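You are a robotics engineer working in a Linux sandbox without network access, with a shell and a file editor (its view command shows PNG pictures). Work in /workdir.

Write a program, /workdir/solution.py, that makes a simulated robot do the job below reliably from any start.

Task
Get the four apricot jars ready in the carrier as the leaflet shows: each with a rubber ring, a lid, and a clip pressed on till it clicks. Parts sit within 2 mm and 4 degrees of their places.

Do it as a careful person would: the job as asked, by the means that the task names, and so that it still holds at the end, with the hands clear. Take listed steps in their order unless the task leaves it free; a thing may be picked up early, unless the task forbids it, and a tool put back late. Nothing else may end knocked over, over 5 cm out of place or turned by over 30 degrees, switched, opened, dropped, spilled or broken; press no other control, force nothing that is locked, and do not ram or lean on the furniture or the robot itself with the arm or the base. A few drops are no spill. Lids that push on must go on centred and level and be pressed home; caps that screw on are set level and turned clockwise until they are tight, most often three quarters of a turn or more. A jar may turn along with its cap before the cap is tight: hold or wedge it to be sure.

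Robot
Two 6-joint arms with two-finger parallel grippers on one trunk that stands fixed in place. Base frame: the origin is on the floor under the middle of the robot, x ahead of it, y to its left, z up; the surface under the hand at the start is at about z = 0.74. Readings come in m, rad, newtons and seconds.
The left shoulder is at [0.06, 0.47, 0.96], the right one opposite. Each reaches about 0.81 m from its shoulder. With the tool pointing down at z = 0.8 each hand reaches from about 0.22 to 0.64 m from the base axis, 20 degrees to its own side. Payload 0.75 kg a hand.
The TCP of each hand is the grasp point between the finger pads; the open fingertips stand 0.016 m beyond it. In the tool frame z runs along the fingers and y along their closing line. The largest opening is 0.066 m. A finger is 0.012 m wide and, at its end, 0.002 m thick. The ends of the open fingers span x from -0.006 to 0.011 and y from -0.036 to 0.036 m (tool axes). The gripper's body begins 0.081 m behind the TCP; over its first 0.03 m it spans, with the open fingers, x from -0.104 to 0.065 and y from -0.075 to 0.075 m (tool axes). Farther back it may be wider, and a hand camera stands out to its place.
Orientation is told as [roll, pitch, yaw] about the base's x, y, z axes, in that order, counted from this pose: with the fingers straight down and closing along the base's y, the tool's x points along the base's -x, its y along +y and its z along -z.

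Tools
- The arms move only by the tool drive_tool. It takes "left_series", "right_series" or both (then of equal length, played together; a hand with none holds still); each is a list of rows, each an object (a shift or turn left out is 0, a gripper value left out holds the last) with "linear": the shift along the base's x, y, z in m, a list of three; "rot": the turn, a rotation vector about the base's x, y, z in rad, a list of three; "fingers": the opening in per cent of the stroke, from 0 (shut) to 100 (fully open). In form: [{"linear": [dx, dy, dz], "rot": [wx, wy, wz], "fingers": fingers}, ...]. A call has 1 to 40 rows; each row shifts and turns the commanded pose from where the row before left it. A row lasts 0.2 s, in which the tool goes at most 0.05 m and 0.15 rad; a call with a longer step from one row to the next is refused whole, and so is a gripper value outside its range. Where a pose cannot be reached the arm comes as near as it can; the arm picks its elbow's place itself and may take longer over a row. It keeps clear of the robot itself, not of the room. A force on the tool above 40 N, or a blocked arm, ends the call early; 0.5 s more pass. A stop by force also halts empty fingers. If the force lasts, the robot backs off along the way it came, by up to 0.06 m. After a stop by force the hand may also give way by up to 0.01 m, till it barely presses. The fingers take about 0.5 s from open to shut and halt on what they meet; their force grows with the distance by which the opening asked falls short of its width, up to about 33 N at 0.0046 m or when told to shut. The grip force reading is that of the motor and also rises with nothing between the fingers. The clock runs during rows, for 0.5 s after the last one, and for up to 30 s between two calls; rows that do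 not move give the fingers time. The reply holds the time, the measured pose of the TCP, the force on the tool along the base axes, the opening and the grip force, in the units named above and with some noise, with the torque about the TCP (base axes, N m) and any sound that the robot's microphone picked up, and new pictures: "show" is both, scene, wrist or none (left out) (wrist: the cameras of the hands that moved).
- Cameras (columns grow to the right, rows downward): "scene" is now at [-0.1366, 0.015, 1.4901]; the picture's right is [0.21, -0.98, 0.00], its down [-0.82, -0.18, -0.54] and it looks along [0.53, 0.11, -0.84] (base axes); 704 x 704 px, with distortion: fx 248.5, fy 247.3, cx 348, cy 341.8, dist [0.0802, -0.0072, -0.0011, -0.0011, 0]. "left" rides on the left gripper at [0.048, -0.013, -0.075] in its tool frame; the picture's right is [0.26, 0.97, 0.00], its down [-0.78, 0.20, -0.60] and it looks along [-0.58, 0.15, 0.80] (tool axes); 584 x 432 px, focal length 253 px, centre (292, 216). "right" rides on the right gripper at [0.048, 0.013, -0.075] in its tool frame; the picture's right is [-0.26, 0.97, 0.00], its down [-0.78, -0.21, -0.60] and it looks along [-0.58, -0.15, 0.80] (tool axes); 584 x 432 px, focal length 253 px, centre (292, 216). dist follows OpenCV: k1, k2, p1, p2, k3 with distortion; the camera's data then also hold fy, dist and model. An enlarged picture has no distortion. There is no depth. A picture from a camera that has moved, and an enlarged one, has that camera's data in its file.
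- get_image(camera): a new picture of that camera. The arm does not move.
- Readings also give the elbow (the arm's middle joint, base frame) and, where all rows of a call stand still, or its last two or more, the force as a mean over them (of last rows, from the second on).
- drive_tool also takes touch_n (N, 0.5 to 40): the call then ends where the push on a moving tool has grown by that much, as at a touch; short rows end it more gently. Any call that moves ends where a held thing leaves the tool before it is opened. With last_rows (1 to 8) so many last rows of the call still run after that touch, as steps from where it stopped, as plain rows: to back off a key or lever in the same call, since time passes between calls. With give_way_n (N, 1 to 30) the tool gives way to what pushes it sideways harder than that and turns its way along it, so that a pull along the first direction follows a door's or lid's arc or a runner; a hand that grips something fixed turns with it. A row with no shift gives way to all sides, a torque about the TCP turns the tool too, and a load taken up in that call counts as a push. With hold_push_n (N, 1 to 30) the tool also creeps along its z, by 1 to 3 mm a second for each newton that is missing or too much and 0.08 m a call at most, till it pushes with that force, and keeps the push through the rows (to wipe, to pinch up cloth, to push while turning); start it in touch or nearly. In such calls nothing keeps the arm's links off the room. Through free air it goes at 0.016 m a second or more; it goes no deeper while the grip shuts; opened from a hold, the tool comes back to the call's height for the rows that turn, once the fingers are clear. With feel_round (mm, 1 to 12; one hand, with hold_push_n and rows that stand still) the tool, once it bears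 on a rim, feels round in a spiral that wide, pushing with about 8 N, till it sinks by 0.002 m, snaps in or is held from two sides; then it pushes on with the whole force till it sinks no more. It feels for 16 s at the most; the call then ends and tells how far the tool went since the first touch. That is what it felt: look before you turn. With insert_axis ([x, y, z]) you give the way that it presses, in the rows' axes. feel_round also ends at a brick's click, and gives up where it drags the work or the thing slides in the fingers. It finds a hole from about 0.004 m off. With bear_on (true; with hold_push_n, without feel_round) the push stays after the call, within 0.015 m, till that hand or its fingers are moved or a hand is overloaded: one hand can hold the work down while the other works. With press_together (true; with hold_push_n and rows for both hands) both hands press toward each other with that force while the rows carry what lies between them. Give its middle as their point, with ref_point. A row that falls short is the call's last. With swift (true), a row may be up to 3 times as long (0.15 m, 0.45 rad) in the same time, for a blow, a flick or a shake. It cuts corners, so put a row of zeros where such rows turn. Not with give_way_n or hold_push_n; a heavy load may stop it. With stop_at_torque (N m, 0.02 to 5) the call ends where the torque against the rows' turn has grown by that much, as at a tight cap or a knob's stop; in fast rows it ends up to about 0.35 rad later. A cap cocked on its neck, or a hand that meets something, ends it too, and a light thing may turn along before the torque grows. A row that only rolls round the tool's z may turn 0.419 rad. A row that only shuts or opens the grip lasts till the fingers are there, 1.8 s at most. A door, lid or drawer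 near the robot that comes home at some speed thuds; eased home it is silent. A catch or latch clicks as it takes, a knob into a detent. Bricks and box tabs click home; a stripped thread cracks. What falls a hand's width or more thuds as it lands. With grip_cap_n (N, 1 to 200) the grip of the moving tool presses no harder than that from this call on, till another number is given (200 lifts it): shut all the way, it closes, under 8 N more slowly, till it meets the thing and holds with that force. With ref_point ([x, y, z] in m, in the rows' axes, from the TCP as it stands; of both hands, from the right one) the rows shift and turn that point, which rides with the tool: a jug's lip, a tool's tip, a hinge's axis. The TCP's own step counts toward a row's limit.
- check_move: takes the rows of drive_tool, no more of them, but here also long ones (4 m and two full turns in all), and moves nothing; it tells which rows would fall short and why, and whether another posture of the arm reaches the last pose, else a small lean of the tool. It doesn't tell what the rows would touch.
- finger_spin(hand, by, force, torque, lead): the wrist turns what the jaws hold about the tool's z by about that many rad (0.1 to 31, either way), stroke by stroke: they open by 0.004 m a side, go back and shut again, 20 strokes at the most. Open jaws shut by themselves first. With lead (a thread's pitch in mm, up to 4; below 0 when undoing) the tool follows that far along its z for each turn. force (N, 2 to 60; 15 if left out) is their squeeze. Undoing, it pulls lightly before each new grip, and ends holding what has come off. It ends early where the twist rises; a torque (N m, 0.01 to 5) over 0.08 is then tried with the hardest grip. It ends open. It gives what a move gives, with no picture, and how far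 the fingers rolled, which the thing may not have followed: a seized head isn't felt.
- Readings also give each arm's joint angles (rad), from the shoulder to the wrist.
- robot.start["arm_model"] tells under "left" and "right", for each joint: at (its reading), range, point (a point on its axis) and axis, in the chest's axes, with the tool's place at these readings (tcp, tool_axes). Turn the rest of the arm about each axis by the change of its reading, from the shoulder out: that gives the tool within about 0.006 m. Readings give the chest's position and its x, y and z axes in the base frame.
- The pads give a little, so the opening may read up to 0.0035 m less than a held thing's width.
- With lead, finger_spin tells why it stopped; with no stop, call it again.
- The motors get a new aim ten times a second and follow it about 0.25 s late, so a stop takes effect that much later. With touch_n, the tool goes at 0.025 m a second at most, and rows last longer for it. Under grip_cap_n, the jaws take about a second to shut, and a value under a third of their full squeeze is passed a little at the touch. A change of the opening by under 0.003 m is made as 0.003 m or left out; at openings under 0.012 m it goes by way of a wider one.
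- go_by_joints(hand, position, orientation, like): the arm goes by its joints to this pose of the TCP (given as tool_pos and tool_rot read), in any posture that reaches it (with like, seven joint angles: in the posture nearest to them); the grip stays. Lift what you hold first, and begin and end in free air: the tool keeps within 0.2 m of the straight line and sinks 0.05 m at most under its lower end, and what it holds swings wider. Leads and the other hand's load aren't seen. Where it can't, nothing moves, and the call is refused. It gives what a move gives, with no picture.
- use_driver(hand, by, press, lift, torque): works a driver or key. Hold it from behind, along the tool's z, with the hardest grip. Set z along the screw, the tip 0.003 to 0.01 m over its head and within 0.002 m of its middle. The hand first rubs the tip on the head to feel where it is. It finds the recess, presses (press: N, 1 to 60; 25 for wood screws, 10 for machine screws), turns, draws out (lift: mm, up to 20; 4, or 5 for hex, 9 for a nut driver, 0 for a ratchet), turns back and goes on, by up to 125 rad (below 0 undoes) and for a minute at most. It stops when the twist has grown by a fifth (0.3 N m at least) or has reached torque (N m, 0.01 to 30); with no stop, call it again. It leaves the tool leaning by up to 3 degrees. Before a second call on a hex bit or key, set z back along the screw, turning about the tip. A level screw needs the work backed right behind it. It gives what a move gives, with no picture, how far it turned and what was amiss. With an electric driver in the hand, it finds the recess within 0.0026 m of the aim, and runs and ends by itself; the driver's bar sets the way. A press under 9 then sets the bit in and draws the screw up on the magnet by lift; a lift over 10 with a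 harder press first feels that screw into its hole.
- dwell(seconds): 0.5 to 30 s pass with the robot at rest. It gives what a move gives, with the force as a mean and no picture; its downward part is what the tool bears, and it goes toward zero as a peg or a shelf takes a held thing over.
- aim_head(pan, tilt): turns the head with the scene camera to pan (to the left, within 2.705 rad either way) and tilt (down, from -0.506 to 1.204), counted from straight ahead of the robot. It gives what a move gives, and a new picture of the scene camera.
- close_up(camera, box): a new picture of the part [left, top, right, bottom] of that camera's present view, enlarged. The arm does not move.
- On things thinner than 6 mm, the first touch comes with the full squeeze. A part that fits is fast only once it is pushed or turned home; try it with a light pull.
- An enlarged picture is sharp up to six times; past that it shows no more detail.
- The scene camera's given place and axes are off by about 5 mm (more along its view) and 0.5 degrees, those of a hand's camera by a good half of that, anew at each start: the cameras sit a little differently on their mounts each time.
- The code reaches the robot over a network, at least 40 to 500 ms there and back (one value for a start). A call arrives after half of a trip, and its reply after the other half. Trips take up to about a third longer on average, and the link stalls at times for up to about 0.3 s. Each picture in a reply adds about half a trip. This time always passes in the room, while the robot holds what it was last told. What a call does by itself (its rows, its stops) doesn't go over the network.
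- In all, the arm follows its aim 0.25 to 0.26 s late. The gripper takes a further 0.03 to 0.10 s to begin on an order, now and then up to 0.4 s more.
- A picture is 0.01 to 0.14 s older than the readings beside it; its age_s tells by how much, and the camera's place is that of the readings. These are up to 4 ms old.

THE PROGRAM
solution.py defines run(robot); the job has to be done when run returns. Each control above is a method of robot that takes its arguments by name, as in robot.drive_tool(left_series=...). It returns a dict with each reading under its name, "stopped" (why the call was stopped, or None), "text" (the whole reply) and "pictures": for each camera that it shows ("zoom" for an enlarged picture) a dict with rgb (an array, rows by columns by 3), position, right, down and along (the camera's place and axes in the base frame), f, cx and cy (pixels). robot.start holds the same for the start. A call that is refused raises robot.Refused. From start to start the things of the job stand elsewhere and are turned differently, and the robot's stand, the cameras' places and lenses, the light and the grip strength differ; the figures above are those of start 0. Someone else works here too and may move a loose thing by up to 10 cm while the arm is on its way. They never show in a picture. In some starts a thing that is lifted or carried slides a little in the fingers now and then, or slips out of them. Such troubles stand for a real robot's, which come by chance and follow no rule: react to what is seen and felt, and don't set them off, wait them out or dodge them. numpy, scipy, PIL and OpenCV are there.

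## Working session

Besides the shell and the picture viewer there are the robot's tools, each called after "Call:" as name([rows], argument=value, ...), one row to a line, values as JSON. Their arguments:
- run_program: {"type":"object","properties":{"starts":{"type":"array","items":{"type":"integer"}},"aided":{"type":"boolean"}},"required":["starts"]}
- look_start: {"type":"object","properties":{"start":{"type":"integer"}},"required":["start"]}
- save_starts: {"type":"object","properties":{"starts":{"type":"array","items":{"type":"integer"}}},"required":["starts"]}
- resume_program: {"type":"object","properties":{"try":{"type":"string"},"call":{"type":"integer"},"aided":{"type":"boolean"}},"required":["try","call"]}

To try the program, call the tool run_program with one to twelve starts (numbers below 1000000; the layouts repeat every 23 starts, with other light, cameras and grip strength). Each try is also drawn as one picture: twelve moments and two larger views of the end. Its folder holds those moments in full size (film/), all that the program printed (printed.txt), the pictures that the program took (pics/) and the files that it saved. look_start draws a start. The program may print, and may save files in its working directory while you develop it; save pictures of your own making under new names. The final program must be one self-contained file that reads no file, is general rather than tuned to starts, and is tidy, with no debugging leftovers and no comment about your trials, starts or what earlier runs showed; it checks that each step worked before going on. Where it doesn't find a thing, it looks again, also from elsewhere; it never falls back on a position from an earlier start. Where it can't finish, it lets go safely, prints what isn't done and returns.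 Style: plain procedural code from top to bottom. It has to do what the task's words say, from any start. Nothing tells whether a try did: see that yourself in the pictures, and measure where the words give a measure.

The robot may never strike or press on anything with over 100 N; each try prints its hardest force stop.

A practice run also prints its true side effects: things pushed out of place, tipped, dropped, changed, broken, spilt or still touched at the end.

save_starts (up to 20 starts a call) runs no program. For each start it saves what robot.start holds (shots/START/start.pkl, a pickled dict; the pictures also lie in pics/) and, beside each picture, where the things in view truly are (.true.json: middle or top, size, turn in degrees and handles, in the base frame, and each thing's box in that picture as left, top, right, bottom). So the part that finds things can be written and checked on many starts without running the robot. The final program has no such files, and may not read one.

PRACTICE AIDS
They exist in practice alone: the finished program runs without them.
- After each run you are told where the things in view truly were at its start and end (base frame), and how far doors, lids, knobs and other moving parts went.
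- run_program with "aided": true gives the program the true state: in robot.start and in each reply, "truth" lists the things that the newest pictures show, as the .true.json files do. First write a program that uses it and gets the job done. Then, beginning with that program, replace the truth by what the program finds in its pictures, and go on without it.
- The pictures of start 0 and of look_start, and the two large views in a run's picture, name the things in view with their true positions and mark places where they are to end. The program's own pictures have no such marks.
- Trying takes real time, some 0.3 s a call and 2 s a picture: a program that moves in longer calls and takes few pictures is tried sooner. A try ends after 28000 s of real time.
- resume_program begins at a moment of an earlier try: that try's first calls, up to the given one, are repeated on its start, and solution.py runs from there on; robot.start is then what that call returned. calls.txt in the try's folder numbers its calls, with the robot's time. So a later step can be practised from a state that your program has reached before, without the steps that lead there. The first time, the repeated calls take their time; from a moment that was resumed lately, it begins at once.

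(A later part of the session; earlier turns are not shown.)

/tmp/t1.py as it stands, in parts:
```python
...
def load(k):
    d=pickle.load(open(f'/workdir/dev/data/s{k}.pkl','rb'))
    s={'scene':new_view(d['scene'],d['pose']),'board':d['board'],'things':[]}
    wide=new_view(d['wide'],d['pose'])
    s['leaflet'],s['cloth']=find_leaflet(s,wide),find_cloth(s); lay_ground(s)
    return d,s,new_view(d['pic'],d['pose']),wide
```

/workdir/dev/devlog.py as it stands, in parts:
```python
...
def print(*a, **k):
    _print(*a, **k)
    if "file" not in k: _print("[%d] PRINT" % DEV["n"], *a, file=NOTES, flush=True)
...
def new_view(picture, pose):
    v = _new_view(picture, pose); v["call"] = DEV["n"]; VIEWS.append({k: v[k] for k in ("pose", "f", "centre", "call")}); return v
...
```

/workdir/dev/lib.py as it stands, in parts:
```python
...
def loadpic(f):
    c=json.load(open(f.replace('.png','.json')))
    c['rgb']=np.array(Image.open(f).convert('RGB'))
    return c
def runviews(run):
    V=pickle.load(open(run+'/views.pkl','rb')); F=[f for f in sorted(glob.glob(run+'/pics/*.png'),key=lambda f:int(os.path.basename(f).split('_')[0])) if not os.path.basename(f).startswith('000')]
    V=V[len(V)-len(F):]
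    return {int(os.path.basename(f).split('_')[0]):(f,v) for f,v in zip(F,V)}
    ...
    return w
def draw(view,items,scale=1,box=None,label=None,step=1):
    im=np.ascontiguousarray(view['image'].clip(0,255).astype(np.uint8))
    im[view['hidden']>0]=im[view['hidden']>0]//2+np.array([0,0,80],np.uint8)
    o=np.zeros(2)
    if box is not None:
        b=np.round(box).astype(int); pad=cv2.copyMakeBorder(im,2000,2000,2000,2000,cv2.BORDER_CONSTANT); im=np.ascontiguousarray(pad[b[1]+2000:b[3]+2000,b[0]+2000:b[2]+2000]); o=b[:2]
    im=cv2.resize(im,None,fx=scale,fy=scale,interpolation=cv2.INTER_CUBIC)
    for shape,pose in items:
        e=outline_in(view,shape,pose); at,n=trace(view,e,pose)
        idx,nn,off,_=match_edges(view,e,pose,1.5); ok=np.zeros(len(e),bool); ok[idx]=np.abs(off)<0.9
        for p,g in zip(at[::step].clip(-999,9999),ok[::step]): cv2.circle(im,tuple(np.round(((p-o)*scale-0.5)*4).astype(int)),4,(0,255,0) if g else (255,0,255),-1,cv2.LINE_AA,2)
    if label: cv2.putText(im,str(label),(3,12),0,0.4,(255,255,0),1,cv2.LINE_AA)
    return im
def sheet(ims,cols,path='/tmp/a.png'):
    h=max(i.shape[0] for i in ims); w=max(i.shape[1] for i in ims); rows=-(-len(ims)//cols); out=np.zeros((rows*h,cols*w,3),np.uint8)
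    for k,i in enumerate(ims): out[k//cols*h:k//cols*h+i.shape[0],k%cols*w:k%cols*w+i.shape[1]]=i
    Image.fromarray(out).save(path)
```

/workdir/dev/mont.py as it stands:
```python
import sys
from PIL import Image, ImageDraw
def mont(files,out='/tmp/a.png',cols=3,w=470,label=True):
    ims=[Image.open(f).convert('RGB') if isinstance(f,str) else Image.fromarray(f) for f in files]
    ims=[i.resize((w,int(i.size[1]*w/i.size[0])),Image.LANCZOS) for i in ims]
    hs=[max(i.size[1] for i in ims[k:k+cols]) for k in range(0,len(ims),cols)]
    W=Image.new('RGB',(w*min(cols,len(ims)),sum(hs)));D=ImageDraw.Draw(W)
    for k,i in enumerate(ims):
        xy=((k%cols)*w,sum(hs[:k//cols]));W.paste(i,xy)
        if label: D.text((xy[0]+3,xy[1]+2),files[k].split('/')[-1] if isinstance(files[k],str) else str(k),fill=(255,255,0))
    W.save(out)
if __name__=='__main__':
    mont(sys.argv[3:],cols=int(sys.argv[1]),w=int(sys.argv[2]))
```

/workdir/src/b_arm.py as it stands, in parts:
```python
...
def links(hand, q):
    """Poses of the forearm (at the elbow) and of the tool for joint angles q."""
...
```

View /workdir/start0/pics/000_scene.png

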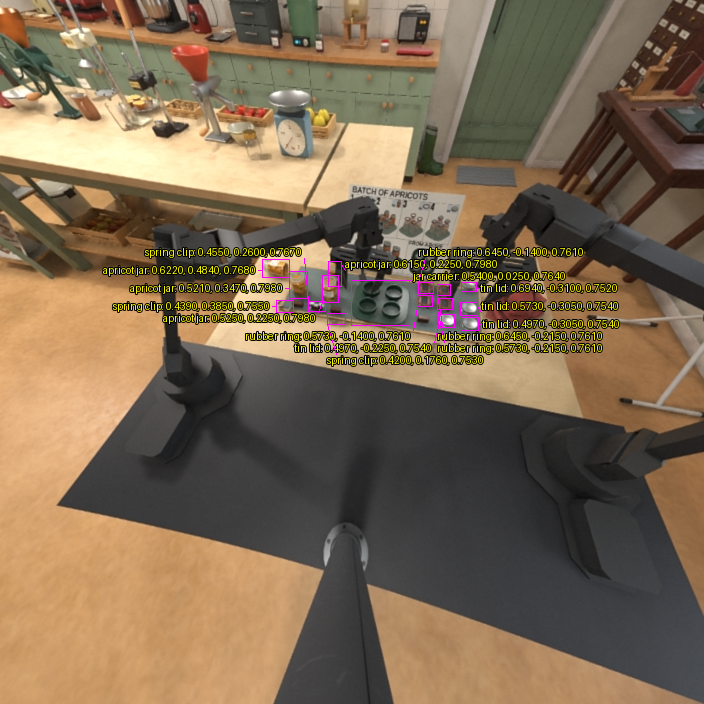

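```bash
cd /workdir; sed -n '1,/\[408\]/p' runs/028_start0/notes.txt | cut -c1-200 | grep -v "shut\|snapshot" | head -120
```

```text
[40] calibrated left 14 [0.9 1.5 1.5]
[69] calibrated right 14 [0.7 0.8 0.8]
[75] see jar 0.73 moved (-0.5 0.3 0.7) err (-0.5 0.4 0.3) tilt 0/0 
[75] PLAN jar 0 @-20,322,49 t0 left (np.int64(8), np.int64(3)) tilt 45 cost 0.5 seat
[78] see jar 0.63 moved (0.4 0.2 -0.2) err (-0.1 0.5 0.1) tilt 0/0 
[81] at grip (0.9 0.0 2.1 -4.1 -8.0 -0.2)
[86] hold jar 0.51 (-1.0 0.7 1.1 -3.7 -5.6 -3.7) err (-0.4 0.8 0.3) tilt 1/0 
[99] at goal (-0.2 -1.2 1.7) (-4.5 -3.3 -3.3) F [ 0.  1. -4.] open 56.9
[104] see jar 0.67 moved (-1.0 -0.6 -0.4) err (0.0 0.4 -0.4) tilt 0/0 
[104] board (-0.2 0.4 0.4 2.8 0.1 -0.0) (0.809322033898305, 191) 
[104] SEAT jar 0 (-0.7 -1.0 -0.6) lean 0.0 turn 0.0  TRUE (-1.0 -1.0 0.0) tilt 0 yaw -92
[110] see jar 0.70 moved (-0.5 0.1 0.8) err (-0.3 0.2 0.4) tilt 0/0 
[110] PLAN jar 1 @-15,200,49 t0 left (np.int64(13), np.int64(15)) tilt 30 cost 0.1 seat
[113] see jar 0.64 moved (0.1 0.2 -0.1) err (-0.2 0.5 0.2) tilt 0/0 
[118] at grip (-0.1 -0.3 2.3 -7.0 -5.4 -7.4)
[123] hold jar 0.49 (1.8 -0.1 1.9 14.8 18.9 -8.6) err (0.5 0.4 -0.1) tilt 1/0 
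[128] at goal (0.8 -0.6 2.5) (-2.5 -6.0 -1.3) F [-1.  1. -3.] open 57.2
[133] see jar 0.72 moved (-0.7 0.1 -0.4) err (-0.7 0.1 -0.4) tilt 0/0 
[133] board (-0.2 0.6 -0.0 2.4 -1.3 -0.7) (0.7430555555555556, 107) 
[133] SEAT jar 1 (-0.5 -0.5 -0.5) lean 0.0 turn 0.0  TRUE (-0.0 0.0 0.0) tilt 0 yaw -16
[139] see jar 0.79 moved (-0.2 -0.2 0.7) err (-0.1 -0.2 0.0) tilt 0/0 
[139] PLAN jar 2 @75,200,49 t0 left (np.int64(9), np.int64(7)) tilt 30 cost 0.1 seat
[143] see jar 0.81 moved (-0.2 0.7 0.3) err (-0.2 0.5 0.3) tilt 0/0 
[154] at grip (0.1 -0.6 0.4 -1.8 0.2 2.0)
[160] hold jar 0.63 (-0.0 0.2 0.4 5.0 2.0 2.9) err (0.3 -0.2 -0.1) tilt 0/0 
[166] at goal (-0.5 0.4 0.4) (3.1 0.4 2.4) F [-5.  6. -4.] open 56.9
[171] see jar 0.71 moved (-1.7 -0.3 -0.6) err (-0.7 -0.3 -0.6) tilt 0/0 
[171] board (0.1 -0.1 -0.4 2.0 -2.4 0.2) (0.7058823529411765, 132) 
[171] SEAT jar 2 (-1.7 -0.1 -0.1) lean 0.0 turn 0.0  TRUE (-1.0 0.0 0.0) tilt 0 yaw -31
[177] see jar 0.62 moved (-0.1 0.7 0.3) err (-0.3 0.6 0.7) tilt 90/90 
[177] PLAN jar 3 @82,460,20 t90 left (np.int64(39), np.int64(6)) tilt 30 cost 1.6 seat
[180] see jar 0.46 moved (0.3 0.1 -0.3) err (-0.0 0.7 0.4) tilt 90/90 
[183] at grip (-1.4 0.2 -1.1 -1.3 3.4 -1.7)
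[188] hold jar 0.48 (-0.4 0.5 1.0 1.6 -19.7 2.8) err (-0.1 -0.1 -0.3) tilt 1/1 
[195] at goal (-0.7 0.5 -1.2) (3.0 0.5 -0.7) F [-1.  4. -3.] open 56.5
[200] see jar 0.74 moved (-0.4 1.3 -0.1) err (-0.4 0.3 -0.1) tilt 0/0 
[200] board (0.0 0.1 0.4 0.5 -0.7 0.0) (0.8275862068965517, 72) 
[200] SEAT jar 3 (-0.4 1.2 -0.5) lean 0.0 turn 0.0  TRUE (-0.0 1.0 0.0) tilt 0 yaw -79
[206] see ring 0.87 moved (-1.2 0.2 2.0) err (0.2 -0.1 0.4) tilt 1/0 
[206] PLAN ring 0 @33,-240,12 t1 right (np.int64(15), np.int64(7)) tilt 36 cost 0.4 seat
[209] see ring 0.67 moved (0.1 0.6 -1.1) err (0.3 0.6 -0.7) tilt 0/0 
[216] at grip (0.2 -0.5 -1.2 -0.9 3.7 -4.2)
[221] hold ring 0.61 (-0.0 0.6 -1.8 4.4 4.0 -3.3) err (-0.1 -0.2 -0.2) tilt 8/8 
[221] base 0.73 122 (-0.2 0.0 0.5) err (0.0 -0.0 -0.2) tilt 0/0 
[232] at goal (-0.5 -0.4 -2.4) (-3.3 -0.8 1.4) F [ 1.  1. -1.] open 2.5
[237] see ring 0.73 moved (-0.6 0.8 -0.2) err (-0.5 -0.2 -0.8) tilt 0/0 
[237] base 0.72 171 (-0.7 0.9 0.4) err (-0.5 -0.1 -0.3) tilt 0/0 
[237] SEAT ring 0 (-0.0 -0.1 -0.1) lean 0.0 turn 0.0  TRUE (-1.0 0.0 0.4) tilt 0 yaw -119
[243] see ring 0.85 moved (-1.1 0.3 1.1) err (0.1 0.1 -0.3) tilt 0/0 
[243] PLAN ring 1 @105,-240,12 t0 right (np.int64(20), np.int64(22)) tilt 53 cost 1.4 seat
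[246] see ring 0.65 moved (0.3 0.3 -0.3) err (0.5 0.4 -0.6) tilt 1/0 
[252] at grip (-0.2 -0.8 0.2 -1.4 -2.2 -0.8)
[257] hold ring 0.59 (1.4 0.9 -2.0 -12.9 23.0 17.1) err (0.1 1.0 -1.8) tilt 7/7 
[257] base 0.72 108 (-0.3 0.1 -0.2) err (-0.8 -0.4 -0.7) tilt 0/0 
[262] at goal (-0.5 1.2 -0.4) (-2.6 -0.7 4.3) F [-0.  1. -1.] open 3.2
[267] see ring 0.74 moved (0.6 -0.6 0.4) err (-0.2 0.0 -0.7) tilt 0/0 
[267] base 0.68 162 (0.1 -0.0 0.3) err (-0.5 -0.5 -0.2) tilt 0/0 
[267] SEAT ring 1 (0.2 -0.4 -0.1) lean 0.0 turn 0.0  TRUE (-0.0 -1.0 0.4) tilt 0 yaw -9
[273] see ring 0.85 moved (-1.4 -0.0 2.0) err (0.1 -0.1 0.3) tilt 1/0 
[273] PLAN ring 2 @33,-165,12 t1 right (np.int64(11), np.int64(5)) tilt 21 cost 0.2 seat
[276] see ring 0.67 moved (-0.1 0.0 -1.1) err (0.0 -0.1 -0.8) tilt 0/0 
[282] at grip (0.6 0.7 1.6 4.8 -4.4 0.1)
[287] hold ring 0.62 (1.8 0.3 1.4 5.4 6.1 -2.2) err (0.1 0.2 -1.2) tilt 8/8 
[287] base 0.66 115 (0.2 -0.2 -0.3) err (-0.6 -0.3 -0.3) tilt 0/0 
[293] at goal (0.8 -1.4 -2.5) (-0.9 1.7 -3.3) F [ 2.  2. -0.] open 2.5
[298] see ring 0.70 moved (0.1 -0.1 1.7) err (-0.5 -0.5 1.0) tilt 0/0 
[298] base 0.72 172 (0.3 0.0 -0.2) err (-0.5 -0.1 -0.3) tilt 0/0 
[298] SEAT ring 2 (-0.0 -0.4 1.6) lean 0.0 turn 0.0  TRUE (-1.0 0.0 0.4) tilt 0 yaw -165
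[304] see ring 0.87 moved (-1.8 0.1 1.6) err (-0.2 0.1 -0.2) tilt 0/0 
[304] PLAN ring 3 @105,-165,12 t0 right (np.int64(14), np.int64(9)) tilt 37 cost 0.5 seat
[307] see ring 0.75 moved (-0.0 -0.1 -0.4) err (-0.2 -0.1 -0.6) tilt 0/0 
[311] at grip (-0.1 0.6 0.1 -0.2 -1.3 1.9)
[316] hold ring 0.71 (0.4 0.3 0.0 -0.5 5.7 0.4) err (0.1 -0.1 -1.0) tilt 8/8 
[316] base 0.74 120 (-0.1 0.3 -0.1) err (-0.5 0.5 -0.5) tilt 0/0 
[329] at goal (-1.2 0.0 -3.0) (-3.8 2.3 3.5) F [6. 7. 0.] open 2.5
[334] see ring 0.71 moved (-0.1 -3.1 1.0) err (-0.6 -0.6 0.1) tilt 0/0 
[334] base 0.64 152 (-0.3 -1.9 0.0) err (0.2 0.3 -0.4) tilt 0/0 
[334] SEAT ring 3 (0.1 -0.9 0.9) lean 0.0 turn 0.0  TRUE (-0.0 -1.0 0.4) tilt 0 yaw -93
[340] see lid 0.83 moved (-0.2 0.4 0.4) err (0.3 0.4 0.2) tilt 0/0 
[340] PLAN lid 0 @33,-330,5 t0 right (np.int64(7), np.int64(20)) tilt 37 cost 0.9 seat
[343] see lid 0.85 moved (-0.3 0.1 -0.2) err (0.0 0.5 -0.0) tilt 0/0 
[352] at grip (-1.0 -0.5 -1.2 -2.8 3.7 -3.8)
[357] hold lid 0.70 (-1.5 0.5 -0.5 -3.8 -0.2 2.9) err (-0.3 0.9 -0.6) tilt 0/1 
[357] base 0.80 86 (-0.7 1.2 0.2) err (-0.4 0.1 -0.5) tilt 0/0 
[369] at goal (0.8 0.3 0.7) (1.4 -3.0 -0.3) F [8. 6. 0.] open 52.9
[374] see lid 0.96 moved (1.1 0.0 0.5) err (-0.4 0.1 0.2) tilt 0/0 
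[374] base 0.58 65 (-1.5 0.9 -0.3) err (-1.3 -0.1 -0.9) tilt 0/0 
[374] SEAT lid 0 (1.9 0.3 1.0) lean 0.0 turn 0.0  TRUE (-0.0 0.0 -0.2) tilt 0 yaw 15
[380] see lid 0.92 moved (1.2 -0.9 -0.5) err (0.1 0.4 -0.2) tilt 15/15 
[380] PLAN lid 1 @154,-335,3 t15 right (np.int64(10), np.int64(17)) tilt 39 cost 1.5 seat
[383] see lid 0.77 moved (0.4 -0.1 -0.1) err (0.5 0.3 -0.3) tilt 15/15 
[387] at grip (-0.2 0.7 -1.3 1.4 2.5 0.5)
[392] hold lid 0.70 (-1.2 0.4 -0.7 -0.9 -2.8 1.2) err (-0.3 0.2 -0.4) tilt 1/0 
[392] base 0.59 88 (-0.3 -0.1 0.1) err (-0.8 -0.7 -0.4) tilt 0/0 
[408] at goal (-0.3 0.7 1.2) (3.1 1.2 1.9) F [ 3.  4. -1.] open 51.8
```

```bash
cd /workdir; cat > /tmp/u1.py <<'E'
exec(open('/workdir/dev/lib.py').read())
run='runs/028_start0'
S=pickle.load(open(run+'/shots.pkl','rb')); RV=runviews(run)
byc={v['call']:(f,v) for f,v in RV.values()}
def view_of(sh):
    f,v=byc[sh['n']]; w=new_view(loadpic(f),sh['cam']); w['hidden']=np.unpackbits(sh['hidden'])[:w['hidden'].size].reshape(w['hidden'].shape); return w
ims=[]
for sh in S:
    if sh['kind']=='jar' and sh['n'] in (433,456,475,491,512,532,549,597):
        w=view_of(sh); w2=dict(w,hidden=0*w['hidden'])
        im=draw(w2,[],0.8,label=sh['n']); ims.append(im)
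sheet(ims,3)
E
python3 /tmp/u1.py
```

```text
(no output)
```

View /tmp/a.png

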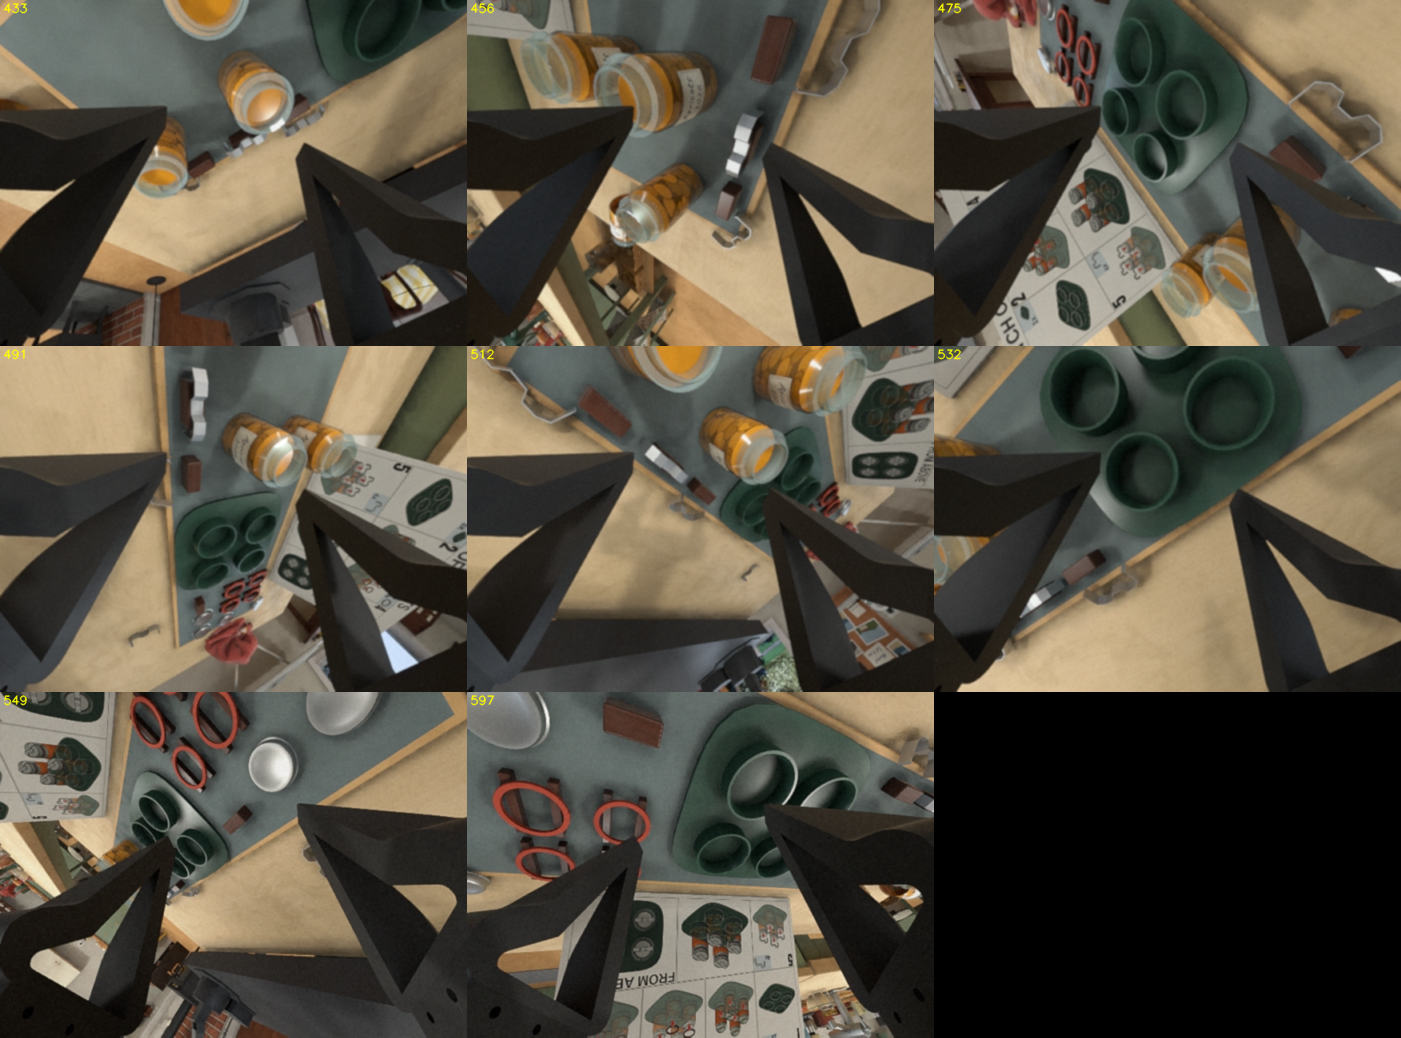

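```bash
cd /workdir; ls runs/028_start0; ls runs/028_start0/pics | grep png | wc -l;  ls runs/028_start0/pics | grep png | tr '\n' ' '; head -5 runs/028_start0/calls.txt; tail -3 runs/028_start0/calls.txt | cut -c1-300
```

```text
calls.txt
film
film.png
log.pkl
notes.txt
pics
printed.txt
shots.pkl
solution.py
state_104.pkl
state_133.pkl
state_171.pkl
state_200.pkl
state_237.pkl
state_267.pkl
state_298.pkl
state_334.pkl
state_374.pkl
state_413.pkl
state_456.pkl
state_491.pkl
state_532.pkl
state_70.pkl
views.pkl
148
000_left.png 000_right.png 000_scene.png 006_scene.png 007_zoom.png 008_zoom.png 009_zoom.png 010_zoom.png 011_zoom.png 012_zoom.png 013_zoom.png 016_left.png 018_left.png 021_left.png 023_left.png 026_left.png 028_left.png 031_left.png 033_left.png 036_left.png 038_left.png 041_left.png 043_left.png 046_left.png 049_left.png 054_right.png 057_right.png 059_right.png 062_right.png 064_right.png 067_right.png 069_right.png 072_right.png 074_right.png 077_right.png 079_right.png 081_right.png 084_right.png 086_right.png 089_zoom.png 090_zoom.png 091_zoom.png 093_zoom.png 097_zoom.png 106_zoom.png 126_zoom.png 128_zoom.png 129_zoom.png 130_zoom.png 133_zoom.png 136_zoom.png 147_zoom.png 158_zoom.png 160_zoom.png 161_zoom.png 162_zoom.png 165_zoom.png 169_zoom.png 188_zoom.png 200_zoom.png 203_zoom.png 204_zoom.png 205_zoom.png 207_zoom.png 210_zoom.png 219_zoom.png 231_zoom.png 234_zoom.png 235_zoom.png 236_zoom.png 238_zoom.png 241_zoom.png 254_zoom.png 271_zoom.png 273_zoom.png 274_zoom.png 275_zoom.png 277_zoom.png 281_zoom.png 292_zoom.png 303_zoom.png 305_zoom.png 306_zoom.png 307_zoom.png 309_zoom.png 312_zoom.png 324_zoom.png 336_zoom.png 338_zoom.png 339_zoom.png 340_zoom.png 342_zoom.png 345_zoom.png 355_zoom.png 373_zoom.png 376_zoom.png 377_zoom.png 378_zoom.png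 380_zoom.png 383_zoom.png 397_zoom.png 415_zoom.png 417_zoom.png 418_zoom.png 419_zoom.png 421_zoom.png 425_zoom.png 434_zoom.png 456_zoom.png 458_zoom.png 459_zoom.png 460_zoom.png 462_zoom.png 465_zoom.png 477_zoom.png 500_zoom.png 502_zoom.png 503_zoom.png 504_zoom.png 507_zoom.png 510_zoom.png 520_zoom.png 537_zoom.png 539_zoom.png 540_zoom.png 541_zoom.png 543_zoom.png 546_zoom.png 558_zoom.png 579_zoom.png 581_zoom.png 582_zoom.png 583_zoom.png 585_zoom.png 588_zoom.png 597_zoom.png 602_zoom.png 628_zoom.png 629_zoom.png 630_zoom.png 632_zoom.png 635_zoom.png 646_zoom.png 651_zoom.png 660_zoom.png 661_zoom.png 662_zoom.png 664_zoom.png 1 0.8 s go_by_joints
2 4.8 s drive_tool
3 5.6 s go_by_joints
4 8.8 s drive_tool
5 10.0 s aim_head
612 988.6 s close_up
613 994.9 s drive_tool
614 995.0 s close_up
```

```bash
cd /workdir; python3 - <<'E'
s=open('dev/lib.py').read()
a=s.index('def runviews'); b=s.index('def draw')
s=s[:a]+'''def runpics(run):
    L=pickle.load(open(run+'/log.pkl','rb')); F=[f for f in sorted(glob.glob(run+'/pics/*.png'),key=lambda f:int(os.path.basename(f).split('_')[0])) if not os.path.basename(f).startswith('000')]
    N=[d['n'] for d in L for _ in range(d['npics'])]
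    return dict(zip(N,F[len(F)-len(N):]))
def shots(run):
    P=runpics(run); S=pickle.load(open(run+'/shots.pkl','rb'))
    for sh in S: sh['file']=P[sh['n']]; sh['run']=run
    return S
def view_of(sh,hidden=True):
    w=new_view(loadpic(sh['file']),sh['cam']); w['tool']=sh['tool']
    if hidden: w['hidden']=np.unpackbits(sh['hidden'])[:w['hidden'].size].reshape(w['hidden'].shape)
    return w
'''+s[b:]
open('dev/lib.py','w').write(s)
E
cat > /tmp/u1.py <<'E'
exec(open('/workdir/dev/lib.py').read())
ims=[]
for sh in shots('runs/028_start0'):
    if sh['kind']=='jar' and sh['n'] in (316,433,456,475,491,512,532,549,597):
        ims.append(draw(view_of(sh,False),[],0.8,label=sh['n']))
sheet(ims,3)
E
python3 /tmp/u1.py
```

```text
(no output)
```

View /tmp/a.png

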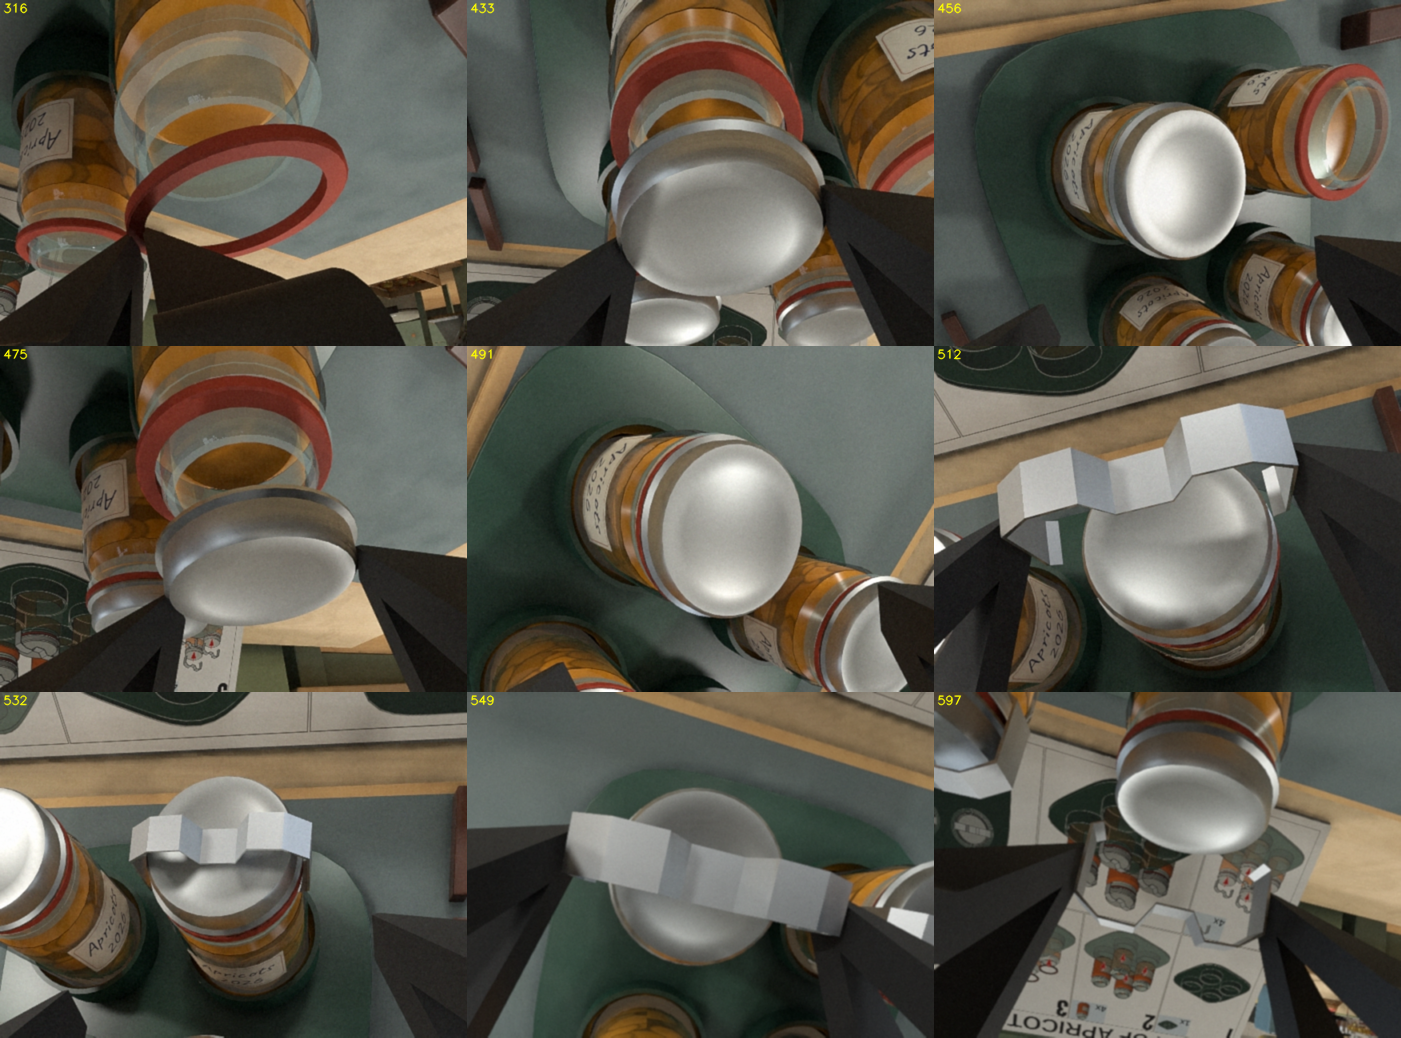

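```bash
cd /workdir; cat > /tmp/u2.py <<'E'
exec(open('/workdir/dev/lib.py').read())
run=sys.argv[1]
L=pickle.load(open(run+'/log.pkl','rb')); D={d['n']:d for d in L}
a,b=int(sys.argv[2]),int(sys.argv[3])
np.set_printoptions(precision=1,suppress=True,linewidth=200,formatter={'float':lambda x:'%6.1f'%x})
h='right' if 'right_series' in D[a+1]['kw'] else 'left'
print(np.array2string(D[a]['q'][h],precision=2,formatter={'float':lambda x:'%.2f'%x}))
for n in range(a+1,b+1):
    d,p=D[n],D[n-1]
    if d['call']!='drive_tool': print(n,d['call']); continue
    rows=d['kw'][h+'_series']
    print(n,len(rows),'daim',1000*(d['aim'][h]-p['aim'][h]),'dq',1000*(d['q'][h]-p['q'][h]),'dtcp',1000*(links(h,d['q'][h])[1][:3,3]-links(h,p['q'][h])[1][:3,3]), 'q-aim',1000*(d['q'][h]-d['aim'][h])[:3])
E
python3 /tmp/u2.py runs/028_start0 316 329; python3 /tmp/u2.py runs/028_start0 433 451;  python3 /tmp/u2.py runs/028_start0 392 408
```

```text
[0.93 0.94 0.76 -0.29 0.83 0.18]
317 3 daim [  -0.6   -2.4    8.6   -2.6   -9.3    0.0] dq [  -1.4   -0.5    4.1   -5.3   -3.6    0.0] dtcp [   1.1   -1.1   -0.7] q-aim [   2.1   29.1   -1.0]
318 3 daim [  -0.0   -0.8    2.9    1.9   -2.7   -1.5] dq [  -0.2   -6.3   16.8    7.0  -19.4   -7.0] dtcp [  -1.2    1.1   -0.8] q-aim [   1.9   23.6   12.9]
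319 3 daim [   0.0    2.4   -4.0   -1.6    4.0    2.0] dq [  -0.2    5.6   -9.4   -7.0   17.7    7.0] dtcp [   0.6   -2.2   -1.6] q-aim [   1.7   26.8    7.5]
320 3 daim [   0.1   -0.4   -0.8    1.9   -1.8   -1.5] dq [   0.2   -6.1    1.3    7.0  -10.6   -9.0] dtcp [  -0.1    2.4    4.5] q-aim [   1.8   21.2    9.6]
321 3 daim [   0.0    2.6   -1.4   -1.6    3.5    3.0] dq [  -0.2    5.3   -3.8   -4.0   12.5    9.0] dtcp [  -0.0   -2.0   -3.2] q-aim [   1.5   23.9    7.2]
322 3 daim [   0.1   -0.0    0.5    0.4   -2.7   -1.5] dq [   0.1   -0.2   -0.2    0.0   -0.1    2.0] dtcp [  -0.0    0.1    0.2] q-aim [   1.5   23.7    6.6]
323 3 daim [   0.1    0.0    0.6    0.4   -2.7   -2.5] dq [   0.1   -0.4    1.7    2.0   -7.2   -9.0] dtcp [  -0.0    1.1    0.3] q-aim [   1.5   23.3    7.7]
324 4 daim [  -1.7    8.6   17.4   -6.0  -24.6    9.4] dq [  -1.2   12.7   15.9   -6.8  -26.4   14.0] dtcp [   0.6   -0.4  -12.2] q-aim [   2.1   27.4    6.2]
325 3 daim [  -0.3   -1.9    0.6    0.1    1.3   -1.3] dq [  -1.7   -1.7    1.3    1.9    0.2   -4.0] dtcp [   0.6   -0.8    0.5] q-aim [   0.7   27.6    7.0]
326 3 daim [   0.6   -1.1   -0.1   -0.8    1.2    0.7] dq [   0.7   -0.3   -0.9   -6.8    2.2    9.0] dtcp [   0.4   -0.4    0.6] q-aim [   0.8   28.4    6.2]
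327 3 daim [   0.2   -1.0    0.3    2.6    0.1   -3.8] dq [   0.2   -1.0   -3.7    3.1    4.8   -7.0] dtcp [  -0.2    0.2    1.6] q-aim [   0.8   28.4    2.1]
328 3 daim [   0.1   -0.5    2.2    1.0   -2.3   -0.3] dq [  -0.3   -0.4    1.9    5.9   -1.9   -5.0] dtcp [  -0.6    0.3   -0.5] q-aim [   0.3   28.5    1.8]
329 4 daim [  -2.0    2.9    9.1   -3.1  -12.4    3.4] dq [  -0.6    5.2   13.7   -4.1  -16.0    3.0] dtcp [  -0.2   -0.8   -7.3] q-aim [   1.7   30.9    6.4]
[0.85 0.82 0.91 -0.16 1.06 0.34]
434 3 daim [   0.4   -4.1   13.0   -1.8   -4.3    0.9] dq [   0.2    0.1    7.5    0.1    4.4   -4.0] dtcp [  -1.8   -1.9   -3.1] q-aim [  -0.8   37.4  -13.2]
435 3 daim [   0.1   -1.4    2.1    0.2   -0.5    1.8] dq [   0.3   -3.4    2.7   -4.9   -2.1    6.0] dtcp [   0.5   -0.4    1.4] q-aim [  -0.6   35.4  -12.6]
436 3 daim [  -0.0    0.3    0.8    2.6    0.5   -1.2] dq [  -0.7    1.1    7.4    4.9   -0.1    0.0] dtcp [  -1.5   -1.1   -3.5] q-aim [  -1.3   36.2   -5.9]
437 3 daim [   0.3   -0.3   -3.0    0.2    0.6   -1.2] dq [   0.8   -1.2   -8.0   -0.8    0.5   -2.0] dtcp [   1.0    1.7    3.6] q-aim [  -0.8   35.3  -10.9]
438 3 daim [  -0.1    0.3    1.0    0.6    0.3   -0.2] dq [   0.4   -0.1    5.3    3.1    0.3   -2.0] dtcp [  -1.4   -0.5   -2.0] q-aim [  -0.3   34.9   -6.6]
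439 3 daim [  -0.3    0.4   -1.6   -1.0    0.2    0.8] dq [  -0.2    0.5   -4.6   -0.1   -2.8    0.0] dtcp [   1.1    1.1    1.5] q-aim [  -0.3   35.0   -9.6]
440 3 daim [  -0.2    0.1    0.7   -0.9    1.6    0.8] dq [   0.2   -0.1    2.1   -1.9    7.2   -2.0] dtcp [  -1.0   -1.6   -1.1] q-aim [   0.1   34.8   -8.1]
441 3 daim [  -0.3    0.2   -0.4    0.0   -2.0    1.8] dq [  -0.1   -0.2   -4.1    1.9   -4.0    2.0] dtcp [   0.9    1.5    1.8] q-aim [   0.3   34.5  -11.8]
442 4 daim [  -0.2    9.7   21.2   -3.3  -28.7    5.5] dq [  -0.3   10.5   22.9   -3.0  -27.4   11.0] dtcp [  -0.5   -1.0  -13.0] q-aim [   0.2   35.3  -10.2]
443 3 daim [  -0.1   -0.3   -0.0   -0.6   -0.7   -2.3] dq [  -0.4   -2.9    2.8   -0.1   -1.3   -9.0] dtcp [   0.1   -0.3    0.9] q-aim [  -0.1   32.7   -7.4]
444 3 daim [   0.1    1.2   -1.4   -0.6   -0.0    2.2] dq [   0.3    2.2   -0.5   -4.0   -2.2    7.0] dtcp [   0.6   -0.0   -0.9] q-aim [   0.0   33.8   -6.5]
445 3 daim [  -0.0    0.0   -1.1    1.4    1.0   -1.3] dq [  -0.0    0.4   -1.1    0.0    0.7   -2.0] dtcp [   0.1    0.1    0.1] q-aim [   0.0   34.1   -6.5]
446 3 daim [  -0.0   -0.2   -0.6    1.4    0.7   -0.3] dq [   0.1    0.1   -5.9    2.0    4.1    0.0] dtcp [   0.2    0.7    1.7] q-aim [   0.1   34.4  -11.8]
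447 3 daim [  -0.0   -0.2    2.4    0.4   -1.3   -0.3] dq [   0.1   -0.4    3.0    0.0   -5.3    2.0] dtcp [   0.1    0.4   -0.5] q-aim [   0.3   34.2  -11.2]
448 3 daim [  -0.1   -0.0    0.9    0.4    1.3   -1.3] dq [   0.2   -0.4    1.9    0.0    7.1    0.0] dtcp [  -1.2   -1.3   -0.9] q-aim [   0.6   33.9  -10.2]
449 3 daim [  -0.2    0.2   -0.1    0.4   -2.2   -1.3] dq [  -0.6   -0.2    2.2   -0.1   -2.7    0.0] dtcp [   0.2   -0.2   -0.5] q-aim [   0.3   33.5   -7.9]
450 3 daim [   0.1    0.3   -1.2    0.4   -0.9   -1.3] dq [   0.2   -0.2   -0.2    5.1   -9.1  -11.0] dtcp [   0.3    2.1    0.7] q-aim [   0.5   33.0   -6.9]
451 4 daim [  -0.1    9.0   13.2   -4.1  -19.0    7.8] dq [  -0.1    7.5   12.2   -5.0  -10.0   11.0] dtcp [  -0.6   -1.8   -8.3] q-aim [   0.4   31.4   -8.0]
[0.81 1.08 0.64 -0.05 0.52 0.01]
393 3 daim [   0.8   -2.7    6.8   -3.4   -0.9    0.5] dq [   0.4   -6.0    8.2    2.0   -8.4   -9.0] dtcp [  -0.3    0.5    2.1] q-aim [  -0.0   42.3  -22.4]
394 3 daim [   0.6    0.3    3.9   -3.6    3.2    4.0] dq [  -0.1   -0.1   10.8   -4.0    8.1    4.0] dtcp [  -1.6   -2.4   -6.1] q-aim [  -0.7   42.0  -15.6]
395 3 daim [   0.7    0.3   -1.5   -1.6   -0.8    2.9] dq [   0.1   -0.3   -0.1  -10.0   -7.0   14.0] dtcp [   1.2    0.1    1.4] q-aim [  -1.2   41.4  -14.2]
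396 3 daim [   0.6    0.5   -1.4    3.4    2.7   -4.0] dq [   0.9    0.3   -1.9    0.8    8.8   -7.0] dtcp [  -1.0   -0.1   -0.8] q-aim [  -1.0   41.2  -14.6]
397 3 daim [   0.2    0.3   -0.5    2.9   -1.7   -0.6] dq [   0.2    0.6    1.2   -1.0   -9.0    7.0] dtcp [   0.5    0.8    0.4] q-aim [  -0.9   41.5  -13.0]
398 3 daim [   0.0    0.0   -1.1    3.4    2.8   -4.0] dq [  -0.0   -0.5   -3.2    7.0    9.0  -11.0] dtcp [  -0.8    0.0    0.4] q-aim [  -0.9   41.0  -15.1]
399 4 daim [   0.0   13.2   12.0   -1.5  -26.0    3.0] dq [   0.0    9.7   17.5   -2.0  -25.8    5.0] dtcp [  -0.5   -0.4  -11.1] q-aim [  -0.9   37.5   -9.7]
400 3 daim [   0.0    1.9   -2.5    0.2   -1.0   -0.3] dq [  -0.0    7.7   -3.2    2.0   -9.1    2.0] dtcp [   0.5    0.9   -2.9] q-aim [  -0.9   43.3  -10.3]
401 3 daim [   0.0   -2.0   -0.9   -0.8    3.6   -1.3] dq [   0.1   -5.9   -3.8    1.0    8.8   -3.0] dtcp [   0.0    0.1    4.8] q-aim [  -0.9   39.3  -13.3]
402 3 daim [  -0.0    1.0    1.0   -1.3   -0.8    0.2] dq [  -0.1    2.1    0.2   -8.0   -1.8    3.0] dtcp [   0.6   -0.6   -1.3] q-aim [  -1.0   40.4  -14.1]
403 3 daim [   0.1   -0.0    0.9    2.7    0.1   -1.3] dq [   0.0   -0.2   -0.2    0.0    1.9    2.0] dtcp [  -0.1   -0.1   -0.0] q-aim [  -1.1   40.2  -15.2]
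404 3 daim [   0.0    0.1    1.0    2.7   -0.9   -2.3] dq [  -0.1   -0.8    1.6   17.0   -2.1  -17.0] dtcp [  -1.1    1.1    0.2] q-aim [  -1.2   39.3  -14.7]
405 3 daim [   0.1    0.5    0.3   -4.0    0.2    4.0] dq [   0.0    0.3    0.2    4.0   -1.9    0.0] dtcp [  -0.2    0.4   -0.1] q-aim [  -1.2   39.2  -14.7]
406 3 daim [   0.1    0.3    0.1   -4.0    1.2    4.0] dq [   0.3    4.9   -7.0  -20.0   14.1   19.0] dtcp [   0.6   -1.9   -2.6] q-aim [  -1.0   43.8  -21.8]
407 3 daim [  -0.1   -2.1    3.6    2.2   -4.0   -3.3] dq [  -0.2   -4.9   11.1   11.0  -14.9  -14.0] dtcp [  -0.5    0.9    0.9] q-aim [  -1.1   41.0  -14.3]
408 4 daim [   0.0   12.1    5.1   -4.5  -17.2    5.0] dq [   0.0   11.9    0.8    0.0  -14.2    3.0] dtcp [   0.3    0.5   -7.0] q-aim [  -1.1   40.8  -18.7]
```

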